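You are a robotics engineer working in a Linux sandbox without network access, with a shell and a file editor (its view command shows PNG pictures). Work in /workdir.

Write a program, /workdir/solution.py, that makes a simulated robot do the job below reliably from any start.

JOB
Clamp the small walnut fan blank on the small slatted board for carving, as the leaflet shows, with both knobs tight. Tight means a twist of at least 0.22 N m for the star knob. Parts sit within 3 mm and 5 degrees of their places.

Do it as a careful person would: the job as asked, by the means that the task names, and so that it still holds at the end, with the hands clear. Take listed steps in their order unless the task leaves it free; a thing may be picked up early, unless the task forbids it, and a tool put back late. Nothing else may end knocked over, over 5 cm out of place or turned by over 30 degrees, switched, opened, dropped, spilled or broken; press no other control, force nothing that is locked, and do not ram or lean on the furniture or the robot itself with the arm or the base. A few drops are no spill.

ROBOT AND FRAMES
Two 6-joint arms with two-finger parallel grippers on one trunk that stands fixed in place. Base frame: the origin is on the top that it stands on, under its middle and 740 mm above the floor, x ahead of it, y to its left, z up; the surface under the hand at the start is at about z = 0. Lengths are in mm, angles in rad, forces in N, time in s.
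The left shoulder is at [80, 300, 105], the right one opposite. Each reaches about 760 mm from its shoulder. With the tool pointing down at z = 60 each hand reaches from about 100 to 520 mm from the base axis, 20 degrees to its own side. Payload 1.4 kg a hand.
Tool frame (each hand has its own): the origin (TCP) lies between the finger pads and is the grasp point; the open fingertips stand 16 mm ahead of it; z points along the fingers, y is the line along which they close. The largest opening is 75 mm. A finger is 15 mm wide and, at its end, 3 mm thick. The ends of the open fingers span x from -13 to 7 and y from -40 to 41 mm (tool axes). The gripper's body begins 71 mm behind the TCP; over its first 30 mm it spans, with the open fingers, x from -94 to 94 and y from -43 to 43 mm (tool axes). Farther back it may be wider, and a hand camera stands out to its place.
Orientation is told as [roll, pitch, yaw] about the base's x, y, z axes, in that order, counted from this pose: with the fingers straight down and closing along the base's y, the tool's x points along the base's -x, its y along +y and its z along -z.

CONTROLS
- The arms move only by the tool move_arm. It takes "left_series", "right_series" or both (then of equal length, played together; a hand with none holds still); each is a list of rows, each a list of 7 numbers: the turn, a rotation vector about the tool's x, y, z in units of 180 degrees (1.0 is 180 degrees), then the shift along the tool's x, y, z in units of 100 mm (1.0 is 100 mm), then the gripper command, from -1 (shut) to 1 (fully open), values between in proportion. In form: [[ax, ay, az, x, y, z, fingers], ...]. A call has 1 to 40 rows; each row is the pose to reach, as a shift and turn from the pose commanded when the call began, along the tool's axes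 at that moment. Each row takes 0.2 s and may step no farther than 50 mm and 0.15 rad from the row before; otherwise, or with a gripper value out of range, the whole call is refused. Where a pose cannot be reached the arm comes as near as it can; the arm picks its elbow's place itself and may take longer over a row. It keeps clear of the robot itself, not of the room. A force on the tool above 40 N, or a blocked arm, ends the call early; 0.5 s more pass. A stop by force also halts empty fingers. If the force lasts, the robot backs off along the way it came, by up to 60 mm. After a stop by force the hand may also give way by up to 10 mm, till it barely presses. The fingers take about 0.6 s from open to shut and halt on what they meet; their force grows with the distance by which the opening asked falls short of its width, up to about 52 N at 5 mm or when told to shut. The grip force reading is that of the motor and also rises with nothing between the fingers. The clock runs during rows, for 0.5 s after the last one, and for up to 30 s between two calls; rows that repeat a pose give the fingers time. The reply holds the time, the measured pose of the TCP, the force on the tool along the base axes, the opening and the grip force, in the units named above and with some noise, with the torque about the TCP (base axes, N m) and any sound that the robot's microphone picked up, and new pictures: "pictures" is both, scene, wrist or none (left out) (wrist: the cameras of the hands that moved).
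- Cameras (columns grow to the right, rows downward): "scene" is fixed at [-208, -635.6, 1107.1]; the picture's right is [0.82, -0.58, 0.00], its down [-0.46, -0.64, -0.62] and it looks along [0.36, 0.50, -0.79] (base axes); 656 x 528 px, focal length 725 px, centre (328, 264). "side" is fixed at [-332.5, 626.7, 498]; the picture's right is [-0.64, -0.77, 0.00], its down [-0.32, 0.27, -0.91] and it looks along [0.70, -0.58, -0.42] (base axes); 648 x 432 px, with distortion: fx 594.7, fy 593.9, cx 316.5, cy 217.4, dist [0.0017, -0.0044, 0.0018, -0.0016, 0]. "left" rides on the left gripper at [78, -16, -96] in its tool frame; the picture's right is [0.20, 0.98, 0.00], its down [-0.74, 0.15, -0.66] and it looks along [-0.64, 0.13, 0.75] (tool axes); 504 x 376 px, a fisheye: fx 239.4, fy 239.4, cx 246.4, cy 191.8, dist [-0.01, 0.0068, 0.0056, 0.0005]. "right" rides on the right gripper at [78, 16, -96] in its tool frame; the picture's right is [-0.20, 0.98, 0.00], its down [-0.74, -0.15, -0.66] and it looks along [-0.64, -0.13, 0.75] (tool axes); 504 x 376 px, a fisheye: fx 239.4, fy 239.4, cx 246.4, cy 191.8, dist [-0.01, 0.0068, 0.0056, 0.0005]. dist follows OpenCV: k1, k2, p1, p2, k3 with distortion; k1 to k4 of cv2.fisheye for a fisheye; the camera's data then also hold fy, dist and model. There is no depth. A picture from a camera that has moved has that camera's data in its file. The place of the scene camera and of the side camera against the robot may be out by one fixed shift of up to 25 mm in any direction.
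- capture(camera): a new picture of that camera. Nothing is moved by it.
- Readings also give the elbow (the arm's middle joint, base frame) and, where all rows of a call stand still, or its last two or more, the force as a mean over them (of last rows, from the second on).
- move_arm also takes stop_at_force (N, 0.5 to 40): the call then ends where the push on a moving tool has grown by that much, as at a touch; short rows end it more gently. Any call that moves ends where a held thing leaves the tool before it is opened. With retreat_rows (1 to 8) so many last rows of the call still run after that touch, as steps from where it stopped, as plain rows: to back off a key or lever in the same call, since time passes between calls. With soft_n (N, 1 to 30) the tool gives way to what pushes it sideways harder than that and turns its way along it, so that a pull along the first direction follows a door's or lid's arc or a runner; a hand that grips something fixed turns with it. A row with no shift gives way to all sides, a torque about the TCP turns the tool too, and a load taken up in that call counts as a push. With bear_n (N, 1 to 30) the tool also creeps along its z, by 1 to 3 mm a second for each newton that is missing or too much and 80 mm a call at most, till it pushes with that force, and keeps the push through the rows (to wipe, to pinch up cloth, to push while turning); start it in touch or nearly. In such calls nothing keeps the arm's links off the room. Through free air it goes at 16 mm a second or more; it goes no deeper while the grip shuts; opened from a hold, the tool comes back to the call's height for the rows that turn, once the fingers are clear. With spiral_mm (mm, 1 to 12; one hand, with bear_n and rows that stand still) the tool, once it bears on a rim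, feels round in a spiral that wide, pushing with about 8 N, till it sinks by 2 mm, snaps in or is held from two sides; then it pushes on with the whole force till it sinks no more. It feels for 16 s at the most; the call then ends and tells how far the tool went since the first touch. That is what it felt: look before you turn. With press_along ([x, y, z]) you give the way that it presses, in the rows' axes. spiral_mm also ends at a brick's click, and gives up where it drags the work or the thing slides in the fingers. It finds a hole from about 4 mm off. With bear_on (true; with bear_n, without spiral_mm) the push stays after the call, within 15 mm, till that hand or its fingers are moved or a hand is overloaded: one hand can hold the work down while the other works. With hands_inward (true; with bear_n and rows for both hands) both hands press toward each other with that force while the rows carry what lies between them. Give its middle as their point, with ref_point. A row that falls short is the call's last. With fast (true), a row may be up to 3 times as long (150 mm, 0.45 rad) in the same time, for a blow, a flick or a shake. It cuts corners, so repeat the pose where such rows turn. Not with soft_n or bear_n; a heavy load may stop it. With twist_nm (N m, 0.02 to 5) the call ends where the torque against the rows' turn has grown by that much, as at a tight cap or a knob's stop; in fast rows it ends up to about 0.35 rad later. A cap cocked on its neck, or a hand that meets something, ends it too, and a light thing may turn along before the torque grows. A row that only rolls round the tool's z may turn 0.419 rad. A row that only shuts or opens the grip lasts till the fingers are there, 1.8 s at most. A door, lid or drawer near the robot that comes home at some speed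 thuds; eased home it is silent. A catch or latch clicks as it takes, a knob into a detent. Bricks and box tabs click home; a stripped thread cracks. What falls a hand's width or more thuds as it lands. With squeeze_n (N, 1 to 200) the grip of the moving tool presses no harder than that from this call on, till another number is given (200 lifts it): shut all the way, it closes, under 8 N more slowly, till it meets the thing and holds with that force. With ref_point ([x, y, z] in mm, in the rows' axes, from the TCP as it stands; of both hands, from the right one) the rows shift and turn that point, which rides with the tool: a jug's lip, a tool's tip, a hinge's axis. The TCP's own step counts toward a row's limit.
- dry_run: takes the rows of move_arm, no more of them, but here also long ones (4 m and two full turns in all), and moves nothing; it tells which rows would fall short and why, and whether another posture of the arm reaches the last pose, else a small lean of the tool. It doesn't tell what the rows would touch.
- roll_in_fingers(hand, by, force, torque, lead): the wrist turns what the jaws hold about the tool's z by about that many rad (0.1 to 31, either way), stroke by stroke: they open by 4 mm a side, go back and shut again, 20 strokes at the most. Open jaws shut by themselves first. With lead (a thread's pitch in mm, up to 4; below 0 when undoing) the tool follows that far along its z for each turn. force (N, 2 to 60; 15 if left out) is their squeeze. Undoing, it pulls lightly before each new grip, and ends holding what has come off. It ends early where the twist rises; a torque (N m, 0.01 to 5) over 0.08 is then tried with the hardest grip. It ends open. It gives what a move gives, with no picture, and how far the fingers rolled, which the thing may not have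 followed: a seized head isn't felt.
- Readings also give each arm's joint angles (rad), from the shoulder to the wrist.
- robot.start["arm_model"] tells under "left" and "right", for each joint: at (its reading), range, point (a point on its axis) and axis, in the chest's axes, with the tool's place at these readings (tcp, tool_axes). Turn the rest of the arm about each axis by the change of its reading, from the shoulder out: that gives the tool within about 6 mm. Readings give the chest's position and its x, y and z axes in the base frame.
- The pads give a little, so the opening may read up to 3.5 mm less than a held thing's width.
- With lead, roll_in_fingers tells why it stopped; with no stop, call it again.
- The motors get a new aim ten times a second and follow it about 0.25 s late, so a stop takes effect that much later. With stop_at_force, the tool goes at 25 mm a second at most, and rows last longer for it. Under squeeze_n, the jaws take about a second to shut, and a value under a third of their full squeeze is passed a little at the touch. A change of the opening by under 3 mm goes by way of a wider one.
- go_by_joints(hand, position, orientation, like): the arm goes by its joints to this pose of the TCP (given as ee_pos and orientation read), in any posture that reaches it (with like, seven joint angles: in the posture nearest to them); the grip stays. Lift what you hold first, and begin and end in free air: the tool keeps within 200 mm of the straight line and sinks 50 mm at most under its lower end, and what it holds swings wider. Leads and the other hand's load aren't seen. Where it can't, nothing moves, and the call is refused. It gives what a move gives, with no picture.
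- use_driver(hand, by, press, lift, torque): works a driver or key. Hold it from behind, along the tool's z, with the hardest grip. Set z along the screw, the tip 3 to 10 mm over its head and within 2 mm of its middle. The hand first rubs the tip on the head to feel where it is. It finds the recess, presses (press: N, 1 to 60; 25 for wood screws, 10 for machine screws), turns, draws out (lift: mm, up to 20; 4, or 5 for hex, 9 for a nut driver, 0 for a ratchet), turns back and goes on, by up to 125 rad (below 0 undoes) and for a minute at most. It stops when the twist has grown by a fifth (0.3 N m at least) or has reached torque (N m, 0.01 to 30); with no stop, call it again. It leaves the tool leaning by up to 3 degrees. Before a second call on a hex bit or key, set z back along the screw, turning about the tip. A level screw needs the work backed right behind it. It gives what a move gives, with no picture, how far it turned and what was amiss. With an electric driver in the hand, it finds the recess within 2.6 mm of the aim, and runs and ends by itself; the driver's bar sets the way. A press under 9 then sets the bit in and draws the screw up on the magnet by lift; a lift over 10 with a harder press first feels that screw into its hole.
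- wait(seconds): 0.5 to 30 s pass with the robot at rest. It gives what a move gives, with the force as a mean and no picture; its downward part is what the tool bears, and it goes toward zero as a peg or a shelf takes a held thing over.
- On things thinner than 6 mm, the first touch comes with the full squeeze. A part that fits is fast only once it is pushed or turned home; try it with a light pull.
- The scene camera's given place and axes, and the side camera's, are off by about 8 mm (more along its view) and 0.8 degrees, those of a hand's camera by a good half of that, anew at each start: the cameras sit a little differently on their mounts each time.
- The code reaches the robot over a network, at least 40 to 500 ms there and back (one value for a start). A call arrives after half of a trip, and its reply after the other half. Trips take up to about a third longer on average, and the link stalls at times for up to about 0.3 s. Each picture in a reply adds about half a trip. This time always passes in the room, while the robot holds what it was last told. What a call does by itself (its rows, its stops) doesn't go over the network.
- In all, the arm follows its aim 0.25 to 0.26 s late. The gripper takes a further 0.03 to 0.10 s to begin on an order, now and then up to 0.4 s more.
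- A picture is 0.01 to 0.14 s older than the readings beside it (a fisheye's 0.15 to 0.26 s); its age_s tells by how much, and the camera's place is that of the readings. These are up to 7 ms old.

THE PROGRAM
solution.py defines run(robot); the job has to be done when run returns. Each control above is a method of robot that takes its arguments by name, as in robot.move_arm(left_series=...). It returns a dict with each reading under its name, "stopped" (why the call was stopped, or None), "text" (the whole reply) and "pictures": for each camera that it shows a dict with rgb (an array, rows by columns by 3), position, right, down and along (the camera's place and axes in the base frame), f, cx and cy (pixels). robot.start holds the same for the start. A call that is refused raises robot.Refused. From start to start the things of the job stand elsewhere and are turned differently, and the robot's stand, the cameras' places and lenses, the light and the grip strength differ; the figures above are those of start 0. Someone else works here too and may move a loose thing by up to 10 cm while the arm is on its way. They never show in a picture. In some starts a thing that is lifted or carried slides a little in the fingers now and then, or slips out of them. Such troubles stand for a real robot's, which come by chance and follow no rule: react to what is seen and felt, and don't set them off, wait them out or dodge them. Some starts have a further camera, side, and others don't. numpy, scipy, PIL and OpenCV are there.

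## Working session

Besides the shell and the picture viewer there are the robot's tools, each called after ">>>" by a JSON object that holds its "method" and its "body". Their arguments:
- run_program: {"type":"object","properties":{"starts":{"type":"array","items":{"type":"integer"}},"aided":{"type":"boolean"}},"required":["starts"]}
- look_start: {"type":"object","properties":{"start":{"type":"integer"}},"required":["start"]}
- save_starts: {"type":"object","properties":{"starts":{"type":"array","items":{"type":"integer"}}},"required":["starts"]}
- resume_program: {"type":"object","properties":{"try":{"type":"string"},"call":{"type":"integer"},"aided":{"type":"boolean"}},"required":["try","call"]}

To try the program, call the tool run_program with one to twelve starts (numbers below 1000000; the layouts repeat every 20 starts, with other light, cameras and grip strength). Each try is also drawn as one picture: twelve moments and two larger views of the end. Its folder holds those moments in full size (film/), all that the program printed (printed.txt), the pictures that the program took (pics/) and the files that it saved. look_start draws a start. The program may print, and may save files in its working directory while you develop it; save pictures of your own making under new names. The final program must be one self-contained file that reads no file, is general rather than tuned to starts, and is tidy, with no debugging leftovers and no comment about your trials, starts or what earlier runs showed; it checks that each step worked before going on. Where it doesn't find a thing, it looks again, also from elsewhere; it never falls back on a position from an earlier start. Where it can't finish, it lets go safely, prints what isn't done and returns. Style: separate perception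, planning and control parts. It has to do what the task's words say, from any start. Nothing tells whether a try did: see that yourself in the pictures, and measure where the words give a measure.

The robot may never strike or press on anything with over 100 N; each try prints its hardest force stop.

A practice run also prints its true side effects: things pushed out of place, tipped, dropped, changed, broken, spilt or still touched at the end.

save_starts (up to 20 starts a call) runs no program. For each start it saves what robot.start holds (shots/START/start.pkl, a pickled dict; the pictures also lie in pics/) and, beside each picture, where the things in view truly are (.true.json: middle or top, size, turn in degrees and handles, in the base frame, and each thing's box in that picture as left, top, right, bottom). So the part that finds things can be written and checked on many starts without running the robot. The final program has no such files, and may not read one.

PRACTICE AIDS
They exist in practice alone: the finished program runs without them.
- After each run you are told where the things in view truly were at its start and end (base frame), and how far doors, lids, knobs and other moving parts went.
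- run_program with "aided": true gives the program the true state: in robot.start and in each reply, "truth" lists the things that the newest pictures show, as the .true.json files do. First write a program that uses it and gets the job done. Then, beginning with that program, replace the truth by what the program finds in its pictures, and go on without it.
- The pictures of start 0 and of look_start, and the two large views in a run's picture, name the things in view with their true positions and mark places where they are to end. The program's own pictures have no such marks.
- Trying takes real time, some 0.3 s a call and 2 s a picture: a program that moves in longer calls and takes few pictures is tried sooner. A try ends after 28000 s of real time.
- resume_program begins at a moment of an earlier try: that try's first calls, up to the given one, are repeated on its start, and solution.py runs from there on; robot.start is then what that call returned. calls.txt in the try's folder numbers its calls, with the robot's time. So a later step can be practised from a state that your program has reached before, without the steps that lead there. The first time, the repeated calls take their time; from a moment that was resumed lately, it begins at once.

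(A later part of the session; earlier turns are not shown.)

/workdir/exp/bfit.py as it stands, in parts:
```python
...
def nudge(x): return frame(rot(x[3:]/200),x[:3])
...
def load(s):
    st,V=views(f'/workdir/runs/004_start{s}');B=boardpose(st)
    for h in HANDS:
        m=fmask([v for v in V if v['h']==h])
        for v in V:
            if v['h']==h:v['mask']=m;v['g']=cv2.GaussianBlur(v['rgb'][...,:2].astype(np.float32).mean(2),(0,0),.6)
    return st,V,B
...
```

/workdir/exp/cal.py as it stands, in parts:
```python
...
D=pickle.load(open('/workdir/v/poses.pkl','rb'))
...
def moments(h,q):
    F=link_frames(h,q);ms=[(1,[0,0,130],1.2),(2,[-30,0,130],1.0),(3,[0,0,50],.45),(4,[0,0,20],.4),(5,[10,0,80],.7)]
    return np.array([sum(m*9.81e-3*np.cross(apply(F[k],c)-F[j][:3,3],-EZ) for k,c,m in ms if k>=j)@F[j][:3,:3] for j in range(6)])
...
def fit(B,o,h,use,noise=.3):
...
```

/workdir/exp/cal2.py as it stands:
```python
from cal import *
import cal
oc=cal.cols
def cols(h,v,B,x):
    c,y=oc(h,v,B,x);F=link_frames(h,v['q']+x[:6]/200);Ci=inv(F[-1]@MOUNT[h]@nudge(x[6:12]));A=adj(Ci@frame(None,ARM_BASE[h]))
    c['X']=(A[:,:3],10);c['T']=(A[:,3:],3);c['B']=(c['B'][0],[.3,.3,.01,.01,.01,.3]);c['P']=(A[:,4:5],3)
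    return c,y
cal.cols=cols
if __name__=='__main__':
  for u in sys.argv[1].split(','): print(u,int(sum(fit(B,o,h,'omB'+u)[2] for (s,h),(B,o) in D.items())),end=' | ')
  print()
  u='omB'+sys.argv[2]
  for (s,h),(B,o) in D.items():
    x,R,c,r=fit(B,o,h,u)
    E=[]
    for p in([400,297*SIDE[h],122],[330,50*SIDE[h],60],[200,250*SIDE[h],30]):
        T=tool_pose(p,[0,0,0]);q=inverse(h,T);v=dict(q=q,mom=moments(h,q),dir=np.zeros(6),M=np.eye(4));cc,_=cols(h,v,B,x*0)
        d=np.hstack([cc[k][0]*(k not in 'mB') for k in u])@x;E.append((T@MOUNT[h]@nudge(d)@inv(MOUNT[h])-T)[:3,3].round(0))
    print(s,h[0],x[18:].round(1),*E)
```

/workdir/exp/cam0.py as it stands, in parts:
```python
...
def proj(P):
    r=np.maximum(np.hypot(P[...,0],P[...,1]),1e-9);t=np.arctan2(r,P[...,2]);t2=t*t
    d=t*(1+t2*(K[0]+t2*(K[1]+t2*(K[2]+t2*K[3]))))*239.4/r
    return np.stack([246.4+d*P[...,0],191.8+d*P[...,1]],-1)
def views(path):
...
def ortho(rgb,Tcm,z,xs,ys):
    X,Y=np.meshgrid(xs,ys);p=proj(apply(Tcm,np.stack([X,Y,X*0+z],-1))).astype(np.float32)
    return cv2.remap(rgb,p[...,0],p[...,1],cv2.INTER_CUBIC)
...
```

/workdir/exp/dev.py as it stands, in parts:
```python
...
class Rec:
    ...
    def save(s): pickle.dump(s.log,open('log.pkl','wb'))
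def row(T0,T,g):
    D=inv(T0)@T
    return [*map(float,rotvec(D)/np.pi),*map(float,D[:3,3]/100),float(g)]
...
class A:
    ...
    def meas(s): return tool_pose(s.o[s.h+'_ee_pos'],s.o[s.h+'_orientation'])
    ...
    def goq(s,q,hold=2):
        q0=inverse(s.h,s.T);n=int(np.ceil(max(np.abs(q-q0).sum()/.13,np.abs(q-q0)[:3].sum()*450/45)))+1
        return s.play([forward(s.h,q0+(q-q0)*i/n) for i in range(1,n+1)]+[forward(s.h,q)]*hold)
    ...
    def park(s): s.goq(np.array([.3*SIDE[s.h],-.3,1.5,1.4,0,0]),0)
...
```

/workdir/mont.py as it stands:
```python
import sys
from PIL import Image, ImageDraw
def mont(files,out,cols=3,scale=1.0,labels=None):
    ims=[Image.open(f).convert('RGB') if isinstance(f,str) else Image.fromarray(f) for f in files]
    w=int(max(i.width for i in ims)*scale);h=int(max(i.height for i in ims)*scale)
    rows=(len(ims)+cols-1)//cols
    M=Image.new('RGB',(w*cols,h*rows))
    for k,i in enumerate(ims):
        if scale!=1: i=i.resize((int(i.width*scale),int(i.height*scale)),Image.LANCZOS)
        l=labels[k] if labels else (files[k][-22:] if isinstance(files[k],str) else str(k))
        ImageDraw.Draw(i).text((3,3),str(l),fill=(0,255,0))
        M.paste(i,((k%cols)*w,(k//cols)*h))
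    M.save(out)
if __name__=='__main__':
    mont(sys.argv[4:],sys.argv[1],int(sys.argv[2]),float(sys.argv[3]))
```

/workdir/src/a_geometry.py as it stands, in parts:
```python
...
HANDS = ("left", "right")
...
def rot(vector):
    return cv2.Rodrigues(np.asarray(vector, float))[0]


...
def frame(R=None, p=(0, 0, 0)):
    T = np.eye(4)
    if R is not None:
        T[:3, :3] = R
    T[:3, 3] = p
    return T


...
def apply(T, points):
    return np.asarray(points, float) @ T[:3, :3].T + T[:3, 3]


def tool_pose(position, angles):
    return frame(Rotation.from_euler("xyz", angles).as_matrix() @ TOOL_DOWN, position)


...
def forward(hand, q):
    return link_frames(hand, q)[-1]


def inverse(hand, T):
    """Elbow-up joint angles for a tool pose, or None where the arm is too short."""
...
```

```bash
cd /workdir; head -28 runs/005_start14/printed.txt | cut -d']' -f1-3| cut -c1-80; cat > t1.py <<'E'
import sys;sys.path.insert(0,'exp')
from cam0 import *
from mont import mont
st,V=views('runs/005_start0');V=[v for v in V if v['h']=='left']
mont([V[k]['rgb'][::-1,::-1][130:376,100:400].copy() for k in (0,2,4,5,6,8)]+[V[k]['rgb'][110:356,100:400].copy() for k in(12,14)],'v/a.png',4,1.4)
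E
python3 t1.py
```

```text
arr 14.9 [ 3.  -1.8  3.1] [  3. -12.   2. -17.   1.  -3.] [0.6, -1.8, 1.1
wait 16.8 [ 2.6 -1.9  2.9] [  1. -13.   6. -19.  -0.  -3.] [0.2, 1.2, -0.6
wait 18.7 [ 2.6 -1.9  2.9] [  1. -13.   6. -19.  -0.  -3.] [-0.1, 0.9, 0.3
wait 20.5 [ 2.6 -1.9  2.8] [  1. -12.   4. -17.  -1.  -3.] [-0.9, 0.4, -0.1
wait 22.3 [ 2.5 -1.9  2.8] [  1. -12.   5. -18.  -1.  -3.] [0.0, 0.9, -0.4
wait 24.2 [ 2.5 -2.   2.7] [  1. -12.   5. -18.  -1.  -3.] [-0.6, 0.9, 0.2
wait 26.0 [ 2.5 -2.   2.7] [  1. -12.   5. -18.  -1.  -3.] [0.1, 0.4, -0.9
[0, 0, -30] 27.2 [0.5 0.7 0.7] [  2.   6. -11.  10.  -0.   2.
  hold 28.6 [0.6 0.5 0.3] [  2.   7. -11.   9.  -0.   2.] [1.4, -2.6, 0.7
  hold 29.9 [0.6 0.6 0.3] [  2.   6. -10.   9.  -0.   2.] [1.6, -2.4, 0.9
  hold 31.1 [0.6 0.6 0.3] [  2.   6. -10.   9.  -0.   2.] [1.7, -2.0, 0.5
  hold 32.4 [0.6 0.6 0.3] [  2.   6. -10.   9.  -0.   2.] [2.4, -1.6, 0.3
[0, 0, 30] 33.6 [ 3.1 -2.7  1.3] [ -0.  -3.  -4. -14.  -1.   1.
  hold 34.8 [ 3.2 -2.8  1.5] [ -0.  -5.  -2. -16.  -1.   1.] [-2.2, 1.8, -0.2
  hold 36.1 [ 3.2 -2.8  1.5] [ -0.  -5.  -2. -16.  -1.   1.] [-1.5, 2.5, -0.7
  hold 37.3 [ 3.2 -2.9  1.5] [ -0.  -4.  -3. -16.  -1.   1.] [-1.2, 1.5, -1.0
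  hold 38.8 [ 3.2 -2.9  1.5] [ -0.  -4.  -3. -16.  -1.   1.] [-1.0, 1.4, -1.5
[0, 0, -30] 45.7 [-0.6  0.6 -0.9] [-0. -1.  6. -2. -0.  1.
  hold 46.9 [-0.6  0.6 -0.9] [ 0. -1.  6. -2. -0. -1.] [0.4, -0.6, 0.5
  hold 48.1 [-0.6  0.6 -0.9] [ 0. -1.  6. -2. -0. -1.] [0.7, -1.4, 0.1
  hold 49.4 [-0.6  0.6 -0.9] [ 0. -1.  6. -2. -0. -1.] [1.1, -1.5, -1.0
  hold 50.6 [-0.6  0.6 -0.9] [-0. -1.  6. -2. -0.  1.] [0.6, -1.2, 0.5
[3, 0, 0] 51.7 [-1.6  1.  -0.3] [-1. -9. 17. -7.  0.  0.
  hold 53.0 [-1.6  1.  -0.2] [-1. -9. 16. -7.  0.  0.] [-1.2, 2.0, -1.3
  hold 54.2 [-1.5  1.  -0.2] [-1. -9. 16. -7.  0.  0.] [-2.1, 0.6, 0.2
  hold 55.5 [-1.5  1.  -0.2] [-1. -9. 16. -7.  0.  0.] [-1.4, 0.8, -0.4
  hold 56.8 [-1.5  1.  -0.2] [-1. -9. 16. -7.  0. -2.] [-2.0, 1.3, -0.1
[0, 1, 0] 57.8 [-1.6  0.   0. ] [-3. -6. 10. -4.  0. -2.
```

View /workdir/v/a.png

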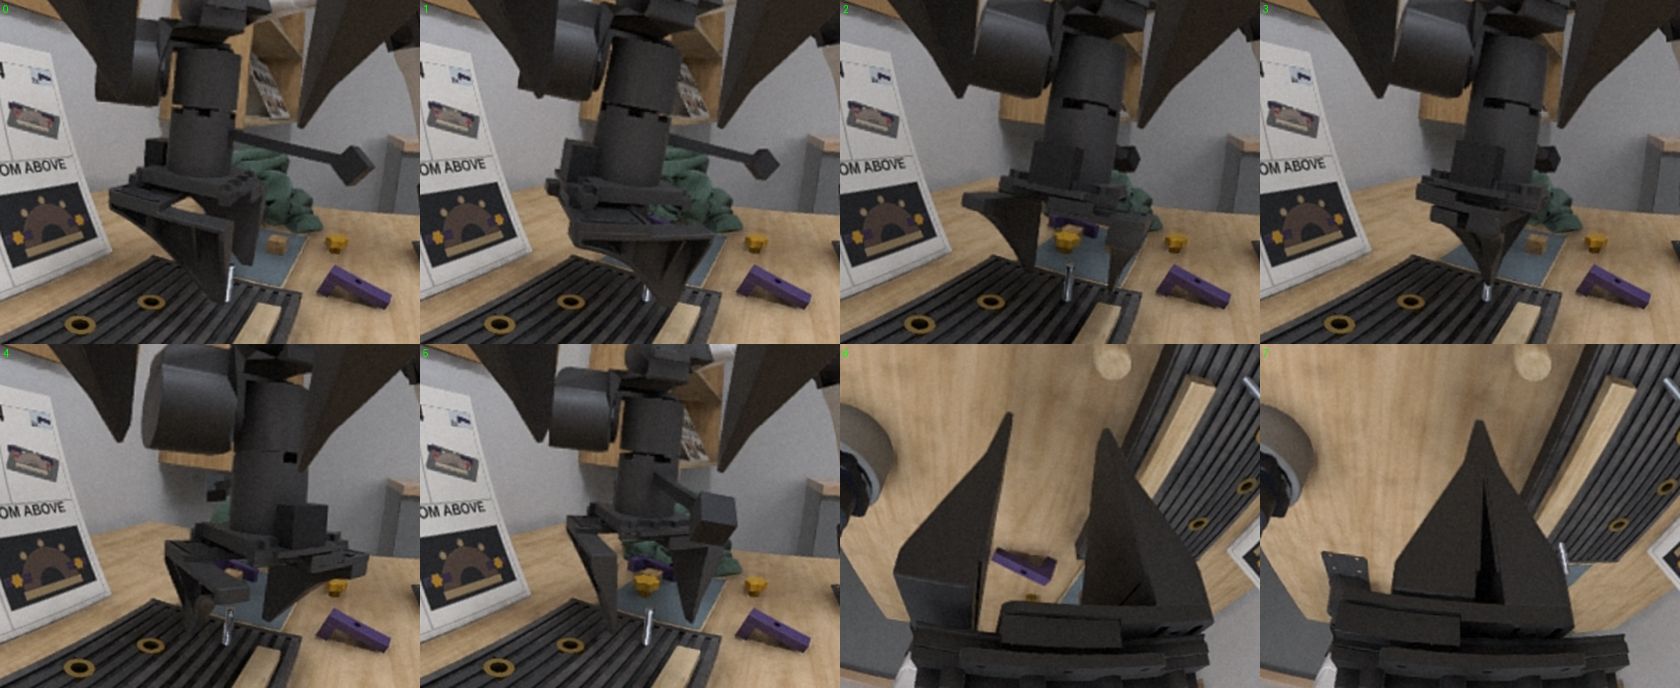

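```bash
cd /workdir
cat > solution.py <<'E'
import sys;sys.path.insert(0,'/workdir/exp')
from dev import *
def run(robot):
    r=Rec(robot);t=time.time()
    try: main(r)
    finally: r.save();print('real',time.time()-t)
def main(r):
    arms={h:A(r,h) for h in HANDS}
    for a in arms.values(): a.park()
    base={'left':tool_pose([350,130,110],[0,0,-.3]),'right':tool_pose([420,-110,110],[0,-.1,1.2])}
    for h,a in arms.items(): a.goq(inverse(h,base[h]))
    def play(Q):
        o=r.move_arm(**{h+'_series':[row(arms[h].T,forward(h,q),1) for q in Q[h]] for h in HANDS})
        for h in HANDS: arms[h].o=o;arms[h].T=forward(h,Q[h][-1])
    rng=np.random.default_rng(0);Am=np.array([8,22,28,30,10,10])/1000
    R={}
    for trial in range(6):
        for m in ('fb','d1_12','d1_24','d1_24big','d2_32'):
            T={h:frame(rot(rng.normal(0,.02,3))@base[h][:3,:3],base[h][:3,3]+rng.uniform(-12,12,3)) for h in HANDS};q={h:inverse(h,T[h]) for h in HANDS}
            def rec(k):
                for h in HANDS: R.setdefault(k,[]).append(np.r_[(arms[h].meas()-T[h])[:3,3],1000*(inverse(h,arms[h].meas())-q[h])])
            play({h:[(q[h]+inverse(h,arms[h].T))/2,q[h]] for h in HANDS});rec('none')
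            if m=='fb':
                c=dict(q)
                for i in range(5):
                    c={h:c[h]+.8*(q[h]-inverse(h,arms[h].meas())) for h in HANDS};play({h:[c[h]] for h in HANDS});rec(f'fb{i}')
            else:
                n=int(m[3:5]);k=int(m[1]);g=1.8 if 'big' in m else 1
                play({h:[q[h]+g*Am*np.array([1,1,-1,1,1,1])*(1-.8*i/n)*(-1)**(i//k) for i in range(n)]+[q[h]] for h in HANDS});rec(m)
    for k,v in R.items(): print(k,np.mean(v,0)[:3].round(1),np.sqrt(np.mean(np.square(v),0)).round(1))
E
```

```text
(no output)
```

>>> {"method": "run_program", "body": {"starts": [0,14], "aided": true}}

```text
start 0: the program ran to its end; ended at 208 s after 90 calls; force stops 0; side effects: none; picture: runs/006_start0/film.png
truly, at the start (base frame, mm): small slatted board middle [350.0, 30.0, 34.0], turned -90.0 degrees; small walnut fan blank middle [398.0, 320.0, 20.0], turned -90.0 degrees; pine bench dog middle [247.0, 252.0, 19.0], turned 138.0 degrees; pine bench dog middle [194.0, 375.0, 19.0], turned -38.0 degrees; pine bench dog middle [216.0, 134.0, 19.0], turned -46.0 degrees; hold-down clamp middle [400.0, -305.0, 20.0], turned 156.0 degrees; hold-down clamp middle [202.0, -174.0, 8.0], turned 168.0 degrees; star knob middle [233.0, -318.0, 13.0], turned 64.0 degrees; star knob middle [382.0, -228.0, 22.0], turned -114.0 degrees; blank board middle [360.0, 320.0, 14.0], turned -90.0 degrees; clamp board middle [353.0, -259.0, 16.0], turned -92.0 degrees; green t-shirt middle [408.0, -460.0, 44.0], its own corners (two of the hem, then the upper outer ends) [[400.0, -366.0, 3.0], [427.0, -470.0, 2.0], [279.0, -379.0, 12.0], [467.0, -391.0, 1.0]], the middle of its top edge [376.0, -570.0, 4.0], 12%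 lying open; blue duster middle [284.0, 524.0, 15.0], its own corners [[260.0, 517.0, 6.0], [215.0, 492.0, 1.0], [394.0, 495.0, 1.0], [390.0, 620.0, 1.0]], 35% lying open; yellow duster middle [601.0, 471.0, 17.0], its own corners [[516.0, 501.0, 1.0], [499.0, 463.0, 1.0], [676.0, 467.0, 1.0], [649.0, 538.0, 3.0]], 29% lying open; clamping leaflet middle [600.0, 76.0, 133.0], turned -89.0 degrees
truly, at the end (base frame, mm): small slatted board middle [350.0, 30.0, 34.0], turned -90.0 degrees; small walnut fan blank middle [398.0, 320.0, 20.0], turned -90.0 degrees; pine bench dog middle [247.0, 252.0, 19.0], turned 138.0 degrees; pine bench dog middle [194.0, 375.0, 19.0], turned -38.0 degrees; pine bench dog middle [216.0, 134.0, 19.0], turned -46.0 degrees; hold-down clamp middle [400.0, -305.0, 20.0], turned 156.0 degrees; hold-down clamp middle [202.0, -174.0, 8.0], turned 168.0 degrees; star knob middle [233.0, -318.0, 13.0], turned 64.0 degrees; star knob middle [382.0, -228.0, 22.0], turned -114.0 degrees; clamp board middle [353.0, -259.0, 16.0], turned -92.0 degrees; blank board middle [360.0, 320.0, 14.0], turned -90.0 degrees; clamping leaflet middle [600.0, 76.0, 133.0], turned -89.0 degrees; green t-shirt middle [408.0, -460.0, 44.0], its own corners (two of the hem, then the upper outer ends) [[400.0, -366.0, 3.0], [427.0, -470.0, 2.0], [279.0, -379.0, 12.0], [467.0, -391.0, 1.0]], the middle of its top edge [376.0, -570.0, 4.0], 12% lying open; blue duster middle [284.0, 524.0, 15.0], its own corners [[260.0, 517.0, 6.0], [215.0, 492.0, 1.0], [394.0, 495.0, 1.0], [390.0, 620.0, 1.0]], 35% lying open; yellow duster middle [601.0, 471.0, 17.0], its own corners [[516.0, 501.0, 1.0], [499.0, 463.0, 1.0], [676.0, 467.0, 1.0], [649.0, 538.0, 3.0]], 29% lying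 open
none [-0.2  0.1 -0.3] [1.1 1.  1.5 3.1 7.5 8.9 5.8 4.1 4. ]
fb0 [-0.   0.1 -0.3] [0.6 0.6 0.9 1.4 2.7 4.7 2.7 1.7 2.3]
fb1 [0.  0.4 0.1] [0.8 0.6 0.5 1.6 4.1 7.  4.5 1.9 2.7]
fb2 [ 0.1 -0.1  0. ] [0.7 0.4 0.5 1.4 3.8 5.6 3.9 1.6 2.2]
fb3 [ 0.2 -0.2 -0.3] [0.5 0.5 0.8 1.3 3.3 2.7 2.2 2.5 3.2]
fb4 [-0.  -0.3 -0.2] [0.4 0.5 0.9 1.6 3.  4.2 3.2 2.6 2.5]
d1_12 [-0.1 -0.  -0.5] [0.3 0.5 0.7 1.4 1.9 2.9 2.6 1.5 2.2]
d1_24 [-0.2  0.1 -0.3] [0.6 0.5 0.7 1.2 4.4 8.6 5.9 1.7 1.4]
d1_24big [-0.2  0.3 -0.6] [0.4 0.6 0.8 1.7 2.7 3.9 2.6 2.1 2. ]
d2_32 [ 0.3  0.1 -0.5] [0.6 0.4 0.7 1.1 1.8 3.4 3.8 1.7 1.3]
real 212.99064826965332

start 14: the program ran to its end; ended at 227 s after 90 calls; force stops 0; side effects: none; picture: runs/006_start14/film.png
truly, at the start (base frame, mm): small slatted board middle [350.0, 30.0, 34.0], turned -90.0 degrees; small walnut fan blank middle [398.0, 320.0, 20.0], turned -90.0 degrees; pine bench dog middle [252.0, 330.0, 19.0], turned 102.0 degrees; pine bench dog middle [221.0, 198.0, 19.0], turned -170.0 degrees; pine bench dog middle [475.0, 47.0, 19.0], turned 123.0 degrees; hold-down clamp middle [389.0, -303.0, 26.0], turned 104.0 degrees; hold-down clamp middle [409.0, -170.0, 12.0], turned -177.0 degrees; star knob middle [224.0, -218.0, 13.0], turned -175.0 degrees; star knob middle [233.0, -336.0, 13.0], turned 88.0 degrees; blank board middle [360.0, 320.0, 14.0], turned -90.0 degrees; clamp board middle [340.0, -255.0, 16.0], turned -90.0 degrees; green t-shirt middle [408.0, -460.0, 44.0], its own corners (two of the hem, then the upper outer ends) [[400.0, -366.0, 3.0], [427.0, -470.0, 2.0], [279.0, -379.0, 12.0], [467.0, -391.0, 1.0]], the middle of its top edge [376.0, -570.0, 4.0], 12% lying open; blue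 duster middle [284.0, 524.0, 15.0], its own corners [[260.0, 517.0, 6.0], [215.0, 492.0, 1.0], [394.0, 495.0, 1.0], [390.0, 620.0, 1.0]], 35% lying open; yellow duster middle [601.0, 471.0, 17.0], its own corners [[516.0, 501.0, 1.0], [499.0, 463.0, 1.0], [676.0, 467.0, 1.0], [649.0, 538.0, 3.0]], 29% lying open; clamping leaflet middle [605.0, 30.0, 133.0], turned -90.0 degrees; folded green t-shirt middle [474.0, -384.0, -271.0], turned -89.0 degrees
truly, at the end (base frame, mm): small slatted board middle [350.0, 30.0, 34.0], turned -90.0 degrees; small walnut fan blank middle [398.0, 320.0, 20.0], turned -90.0 degrees; pine bench dog middle [252.0, 330.0, 19.0], turned 102.0 degrees; pine bench dog middle [221.0, 198.0, 19.0], turned -170.0 degrees; pine bench dog middle [475.0, 47.0, 19.0], turned 123.0 degrees; hold-down clamp middle [389.0, -303.0, 26.0], turned 104.0 degrees; hold-down clamp middle [409.0, -170.0, 12.0], turned -177.0 degrees; star knob middle [224.0, -218.0, 13.0], turned -175.0 degrees; star knob middle [233.0, -336.0, 13.0], turned 88.0 degrees; clamp board middle [340.0, -255.0, 16.0], turned -90.0 degrees; blank board middle [360.0, 320.0, 14.0], turned -90.0 degrees; clamping leaflet middle [605.0, 30.0, 133.0], turned -90.0 degrees; green t-shirt middle [408.0, -460.0, 44.0], its own corners (two of the hem, then the upper outer ends) [[400.0, -366.0, 3.0], [427.0, -470.0, 2.0], [279.0, -379.0, 12.0], [467.0, -391.0, 1.0]], the middle of its top edge [376.0, -570.0, 4.0], 12% lying open; blue duster middle [284.0, 524.0, 15.0], its own corners [[260.0, 517.0, 6.0], [215.0, 492.0, 1.0], [394.0, 495.0, 1.0], [390.0, 620.0, 1.0]], 35% lying open; yellow duster middle [601.0, 471.0, 17.0], its own corners [[516.0, 501.0, 1.0], [499.0, 463.0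, 1.0], [676.0, 467.0, 1.0], [649.0, 538.0, 3.0]], 29% lying open
none [-0.1 -0.  -0.6] [ 1.2  1.1  1.8  3.1  7.8 11.1  7.   4.8  3.9]
fb0 [ 0.1 -0.   0.4] [0.7 0.7 0.8 1.4 5.1 7.2 3.7 2.5 2.1]
fb1 [-0.1  0.  -0.2] [0.7 0.7 0.9 1.9 4.9 6.9 4.8 2.  2.9]
fb2 [-0.3  0.  -0.7] [0.8 0.6 1.6 1.2 4.3 5.1 2.3 1.7 2.5]
fb3 [-0.2  0.1 -0.4] [0.8 0.8 1.6 1.4 3.3 6.6 2.6 2.  2.8]
fb4 [ 0.1  0.  -0.1] [0.5 0.7 0.8 1.3 3.1 5.4 3.4 1.2 2.4]
d1_12 [-0.2  0.1 -0.5] [0.7 0.5 0.9 1.3 2.  6.3 3.5 1.2 2.4]
d1_24 [-0.   0.2 -0.5] [0.4 0.6 0.8 1.9 4.  9.  5.8 1.7 1.6]
d1_24big [-0.1  0.1 -0.7] [0.4 0.6 0.9 1.5 3.5 6.  3.5 1.3 2.1]
d2_32 [-0.   0.1 -0.7] [0.4 0.7 1.1 2.  2.6 6.1 4.8 1.5 1.8]
real 218.6028859615326
```

```bash
cd /workdir; export OMP_NUM_THREADS=1 OPENBLAS_NUM_THREADS=1
cat > exp/truecam.py <<'E'
from cal2 import *
U='omBXTg'
_c={}
def truecam(s,h,q):
    B,o=D[s,h]
    if (s,h) not in _c:_c[s,h]=fit(B,o,h,U)[0]
    x=_c[s,h];v=dict(q=q,mom=moments(h,q),dir=np.zeros(6),M=np.eye(4));cc,_=cols(h,v,B,x)
    d=np.hstack([cc[k][0] for k in U])[:,12:]@x[12:];M=MOUNT[h]@nudge(x[6:12])
    C=forward(h,q+x[:6]/200)@M@nudge(d);return C,C@inv(M)
def grid(im,xs,ys,step=20):
    im=np.ascontiguousarray((255*(np.clip(im/160,0,1))**.6).astype(np.uint8))
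    for i,x in enumerate(xs):
        if abs(x/step-round(x/step))<1e-6: im[::3,i]=(0,255,0);cv2.putText(im,str(int(round(x))),(i+1,10),0,.35,(255,0,0))
    for i,y in enumerate(ys):
        if abs(y/step-round(y/step))<1e-6: im[i,::3]=(0,255,0);cv2.putText(im,str(int(round(y))),(1,i-2),0,.35,(255,0,0))
    return im
E
cat > t1.py <<'E'
import sys;sys.path.insert(0,'exp')
from truecam import *
from mont import mont
st,V=views('runs/005_start0');Lv=[v for v in V if v['h']=='left'];Rv=[v for v in V if v['h']=='right']
ims=[]
for k,pl,c in((0,'y',38),(1,'y',0),(4,'x',-10)):
    C,_=truecam(0,'left',Lv[k]['q']);_,T=truecam(0,'right',Rv[k]['q']);print((inv(T)@C)[:3,3])
    xs=np.arange(-140,110,.4) if pl=='y' else np.arange(-125,125,.4);ys=np.arange(-220,30,.4)
    P=frame(np.c_[EX,EZ,EY] if pl=='y' else np.c_[EY,EZ,EX])
    ims.append(grid(ortho(Lv[k]['rgb'],inv(C)@T@P,c,xs,ys),xs,ys))
mont(ims,'v/a.png',3,1)
E
python3 t1.py
```

```text
[  72.65  265.57 -147.29]
[  73.48  269.41 -155.03]
[-287.82   76.43  -96.5 ]
```

View /workdir/v/a.png

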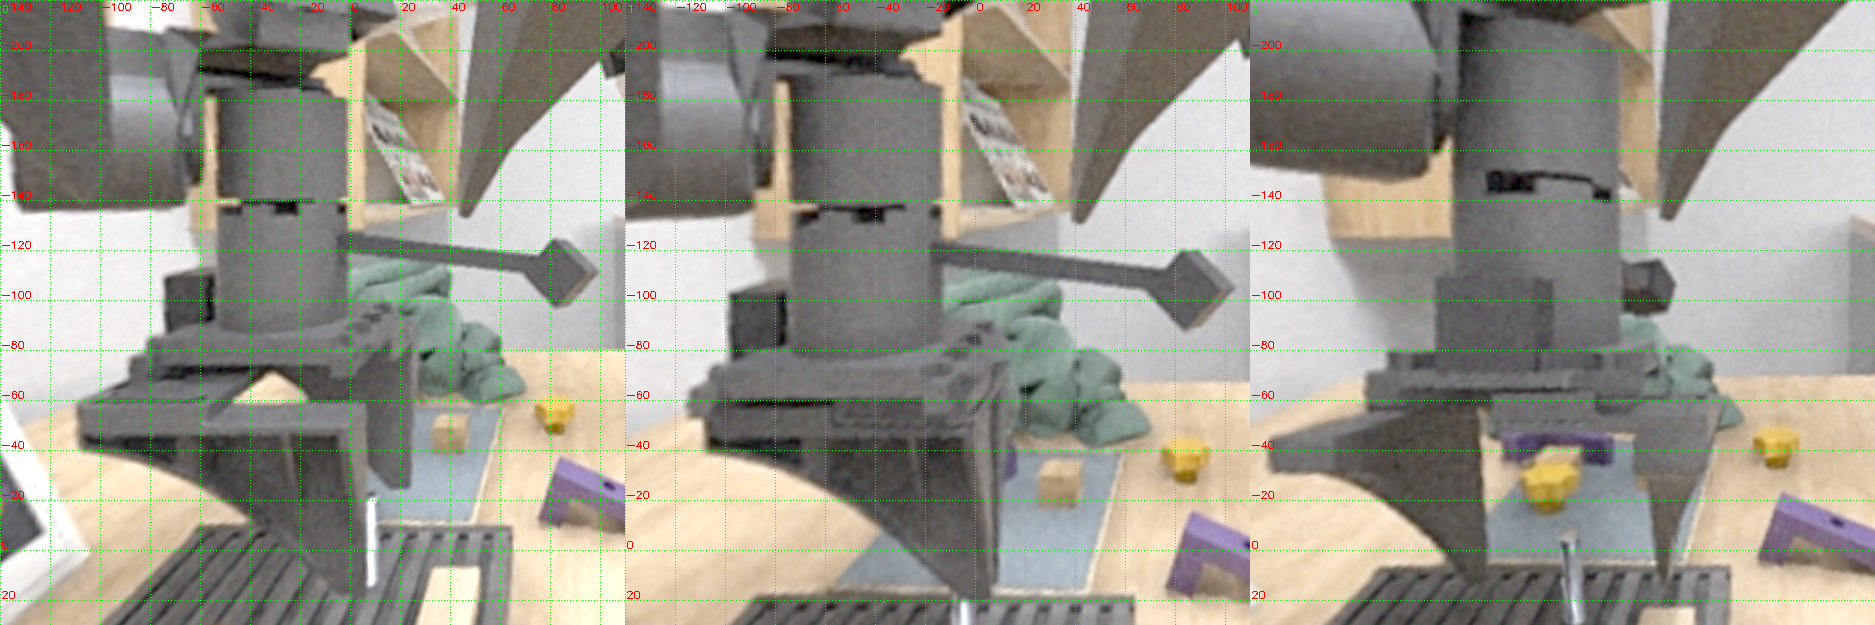

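```bash
cd /workdir; export OMP_NUM_THREADS=1 OPENBLAS_NUM_THREADS=1
cat > t1.py <<'E'
import sys;sys.path.insert(0,'exp')
from truecam import *
from mont import mont
def fused(s,V,F,z,xs,ys,hp=False,maxd=330):
    O=[];W=[]
    for v in V:
        M=inv(v['Ct'])@F;e=inv(M)[:3,3];X,Y=np.meshgrid(xs,ys);d2=(X-e[0])**2+(Y-e[1])**2+(e[2]-z)**2
        if d2.min()>maxd**2:continue
        o=ortho(v['rgb'],M,z,xs,ys).astype(np.float32);m=ortho(v['mask'],M,z,xs,ys)*(d2<maxd**2)
        if hp:o=np.log(o+5);o=cv2.GaussianBlur(o,(0,0),1.5)-cv2.GaussianBlur(o,(0,0),5);o=np.clip(o,-.02,.02)
        O.append(o);W.append(m/d2**2+1e-20)
    O=np.array(O);W=np.array(W)[...,None];return (O*W).sum(0)/W.sum(0)
ims=[]
for s in(0,13):
    st,V,B=load(s)
    for v in V:v['Ct']=truecam(s,v['h'],v['q'])[0]
    print([(z,round(float(fused(s,V,np.eye(4),z,np.arange(150,240,1.),np.arange(-120,90,1.) if s==0 else np.arange(10,90,1.),True).std()*1e4))) for z in range(-9,3)])
    if s==0:
      for n,z,hx,hy,st_ in(('blank board',9,120,110,.4),('blank board',28,120,110,.4),('clamp board',31,120,110,.4)):
        t=[t for t in st['truth'] if t['name']==n][0];F=frame(rot(EZ*np.radians(t['yaw'])),[*t['centre'][:2],-4]);xs=np.arange(-hx,hx,st_);ys=np.arange(hy,-hy,-st_)
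        ims.append(grid(fused(s,V,F,z,xs,ys)*.7,xs,ys))
mont(ims,'v/a.png',3,1)
E
python3 t1.py
```

```text
[(-9, 93), (-8, 100), (-7, 108), (-6, 113), (-5, 116), (-4, 114), (-3, 109), (-2, 102), (-1, 95), (0, 87), (1, 79), (2, 73)]
[(-9, 96), (-8, 105), (-7, 113), (-6, 120), (-5, 124), (-4, 123), (-3, 119), (-2, 112), (-1, 104), (0, 95), (1, 87), (2, 79)]
```

View /workdir/v/a.png

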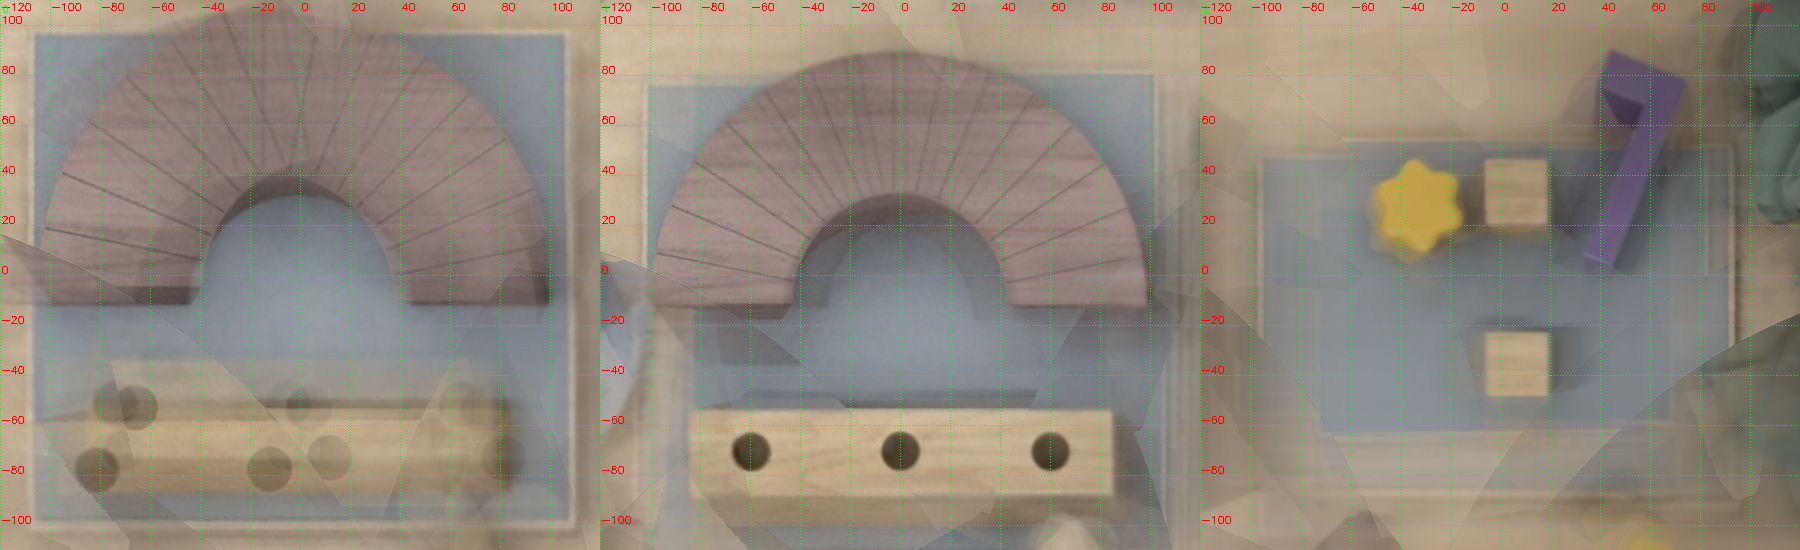

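```bash
cd /workdir; export OMP_NUM_THREADS=1 OPENBLAS_NUM_THREADS=1
cat > t1.py <<'E'
import sys;sys.path.insert(0,'exp')
from truecam import *
S={}
for s in(0,5,8,12,13,18):
    st,V,B=load(s)
    for h in HANDS:
        meds=[]
        for v in V:
            if v['h']!=h: continue
            C=truecam(s,h,v['q'])[0];C[2,3]+=4.6
            L=np.log(cv2.GaussianBlur(v['rgb'].astype(np.float32),(0,0),.8)+4);F=np.dstack([L[...,0]-L[...,1],L[...,2]-L[...,1],L[...,1]])
            w=(F[...,0]>.05)&(F[...,0]<.4)&(F[...,1]<-.12)&(F[...,1]>-.55)&(L[...,1]>4.2);m=np.median(F[w],0);meds.append(m)
            P=[]
            for t in v['truth']:
                c=np.array(t['centre']);Fr=frame(rot(EZ*np.radians(t.get('yaw',0))),[*c[:2],0]);n=t['name']
                if 'slatted' in n:P+=[('board',apply(Fr,[30,0,26.5])),('fence',apply(Fr,[30,-66,38.5])),('brass',apply(Fr,[0,48,26.8]))]
                elif 'fan' in n:P+=[('fan',apply(Fr,[x,y,c[2]+11])) for x,y in((0,25),(70,-30))]+[('fanside',apply(Fr,[70,-50,c[2]]))]
                elif n=='blank board':P+=[('felt',apply(Fr,[0,-20,9]))]
                elif n=='clamp board':P+=[('felt',apply(Fr,[-70,-50,9]))]
                elif 'leaflet' in n:P+=[('leaf',apply(Fr,[x,-90,12])) for x in(-180,0,200)]
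                elif 'fold' not in n:P+=[(n,c+[0,0,5*('clamp' in n)])]
            for n,p in P+[('table',np.array([170,-60,0]))]:
                pc=apply(inv(C),p);x,y=proj(pc).round().astype(int)
                if 0<=x<504 and 0<=y<376 and v['mask'][y,x] and np.linalg.norm(pc)<330:S.setdefault(n,[]).append(F[y,x]-m)
            S.setdefault('finger',[]).append(np.median(F[230:260,140:160],(0,1))-m)
        print(s,h,np.mean(meds,0),np.std(meds,0))
for n,x in S.items(): x=np.array(x);print(f'{n:16}',len(x),*[np.percentile(x[:,k],[5,25,50,75,95]) for k in range(3)])
E
python3 t1.py
```

```text
0 left [ 0.16 -0.24  4.85] [0.01 0.01 0.07]
0 right [ 0.18 -0.26  4.77] [0.01 0.02 0.1 ]
5 left [ 0.15 -0.24  5.06] [0.   0.01 0.07]
5 right [ 0.14 -0.23  5.12] [0.01 0.01 0.08]
8 left [ 0.19 -0.29  5.  ] [0.01 0.01 0.08]
8 right [ 0.14 -0.25  4.99] [0.01 0.02 0.09]
12 left [ 0.19 -0.29  4.93] [0.01 0.01 0.05]
12 right [ 0.13 -0.26  5.01] [0.01 0.01 0.07]
13 left [ 0.19 -0.31  4.89] [0.01 0.01 0.09]
13 right [ 0.19 -0.3   4.94] [0.01 0.02 0.11]
18 left [ 0.22 -0.32  4.94] [0.01 0.01 0.08]
18 right [ 0.21 -0.33  4.86] [0.01 0.01 0.08]
pine bench dog   246 [-0.04 -0.03 -0.    0.04  0.08] [-0.12 -0.07 -0.02  0.02  0.04] [-0.62 -0.36 -0.11  0.04  0.22]
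finger           362 [-0.14 -0.12 -0.09 -0.07 -0.04] [0.11 0.15 0.18 0.21 0.25] [-1.48 -1.26 -1.13 -0.97 -0.8 ]
felt             183 [-0.27 -0.27 -0.25 -0.24 -0.23] [0.27 0.29 0.3  0.31 0.32] [-0.55 -0.36 -0.22 -0.11 -0.04]
fence            216 [-0.06 -0.05 -0.04 -0.04 -0.03] [-0.    0.03  0.04  0.05  0.07] [-0.08  0.14  0.2   0.28  0.4 ]
board            210 [-0.15 -0.14 -0.13 -0.12 -0.11] [0.21 0.22 0.23 0.25 0.26] [-0.77 -0.59 -0.47 -0.37 -0.26]
brass            200 [-0.06 -0.03 -0.01  0.01  0.03] [-0.29 -0.25 -0.22 -0.18 -0.08] [-0.54 -0.39 -0.24 -0.05  0.22]
fan              143 [0.03 0.05 0.06 0.07 0.08] [0.12 0.14 0.16 0.17 0.18] [-0.78 -0.52 -0.42 -0.33 -0.27]
fanside          84 [-0.1   0.02  0.06  0.08  0.1 ] [0.12 0.15 0.16 0.18 0.24] [-1.28 -1.14 -1.06 -0.89 -0.36]
table            109 [-0.16 -0.02 -0.01  0.    0.04] [-0.02  0.01  0.02  0.15  0.54] [-1.18 -0.45  0.11  0.15  0.22]
blue duster      18 [-0.52 -0.5  -0.48 -0.41 -0.37] [0.42 0.47 0.51 0.54 0.56] [-1.14 -0.72 -0.61 -0.55 -0.11]
leaf             128 [-0.15 -0.14 -0.14 -0.13 -0.12] [0.19 0.2  0.22 0.23 0.24] [-0.05  0.11  0.21  0.29  0.4 ]
star knob        143 [0.07 0.09 0.11 0.13 0.17] [-1.11 -1.   -0.91 -0.8  -0.57] [-0.68 -0.3  -0.06  0.09  0.18]
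hold-down clamp  145 [-0.12 -0.01  0.02  0.05  0.11] [0.28 0.51 0.61 0.66 0.75] [-1.43 -1.1  -0.87 -0.65 -0.36]
green t-shirt    19 [-0.41 -0.39 -0.37 -0.35 -0.34] [0.11 0.12 0.14 0.15 0.18] [-0.91 -0.74 -0.65 -0.52 -0.34]
yellow duster    3 [-0.02 -0.02 -0.02 -0.01 -0.01] [-0.38 -0.33 -0.27 -0.26 -0.24] [0.16 0.16 0.17 0.23 0.28]
```

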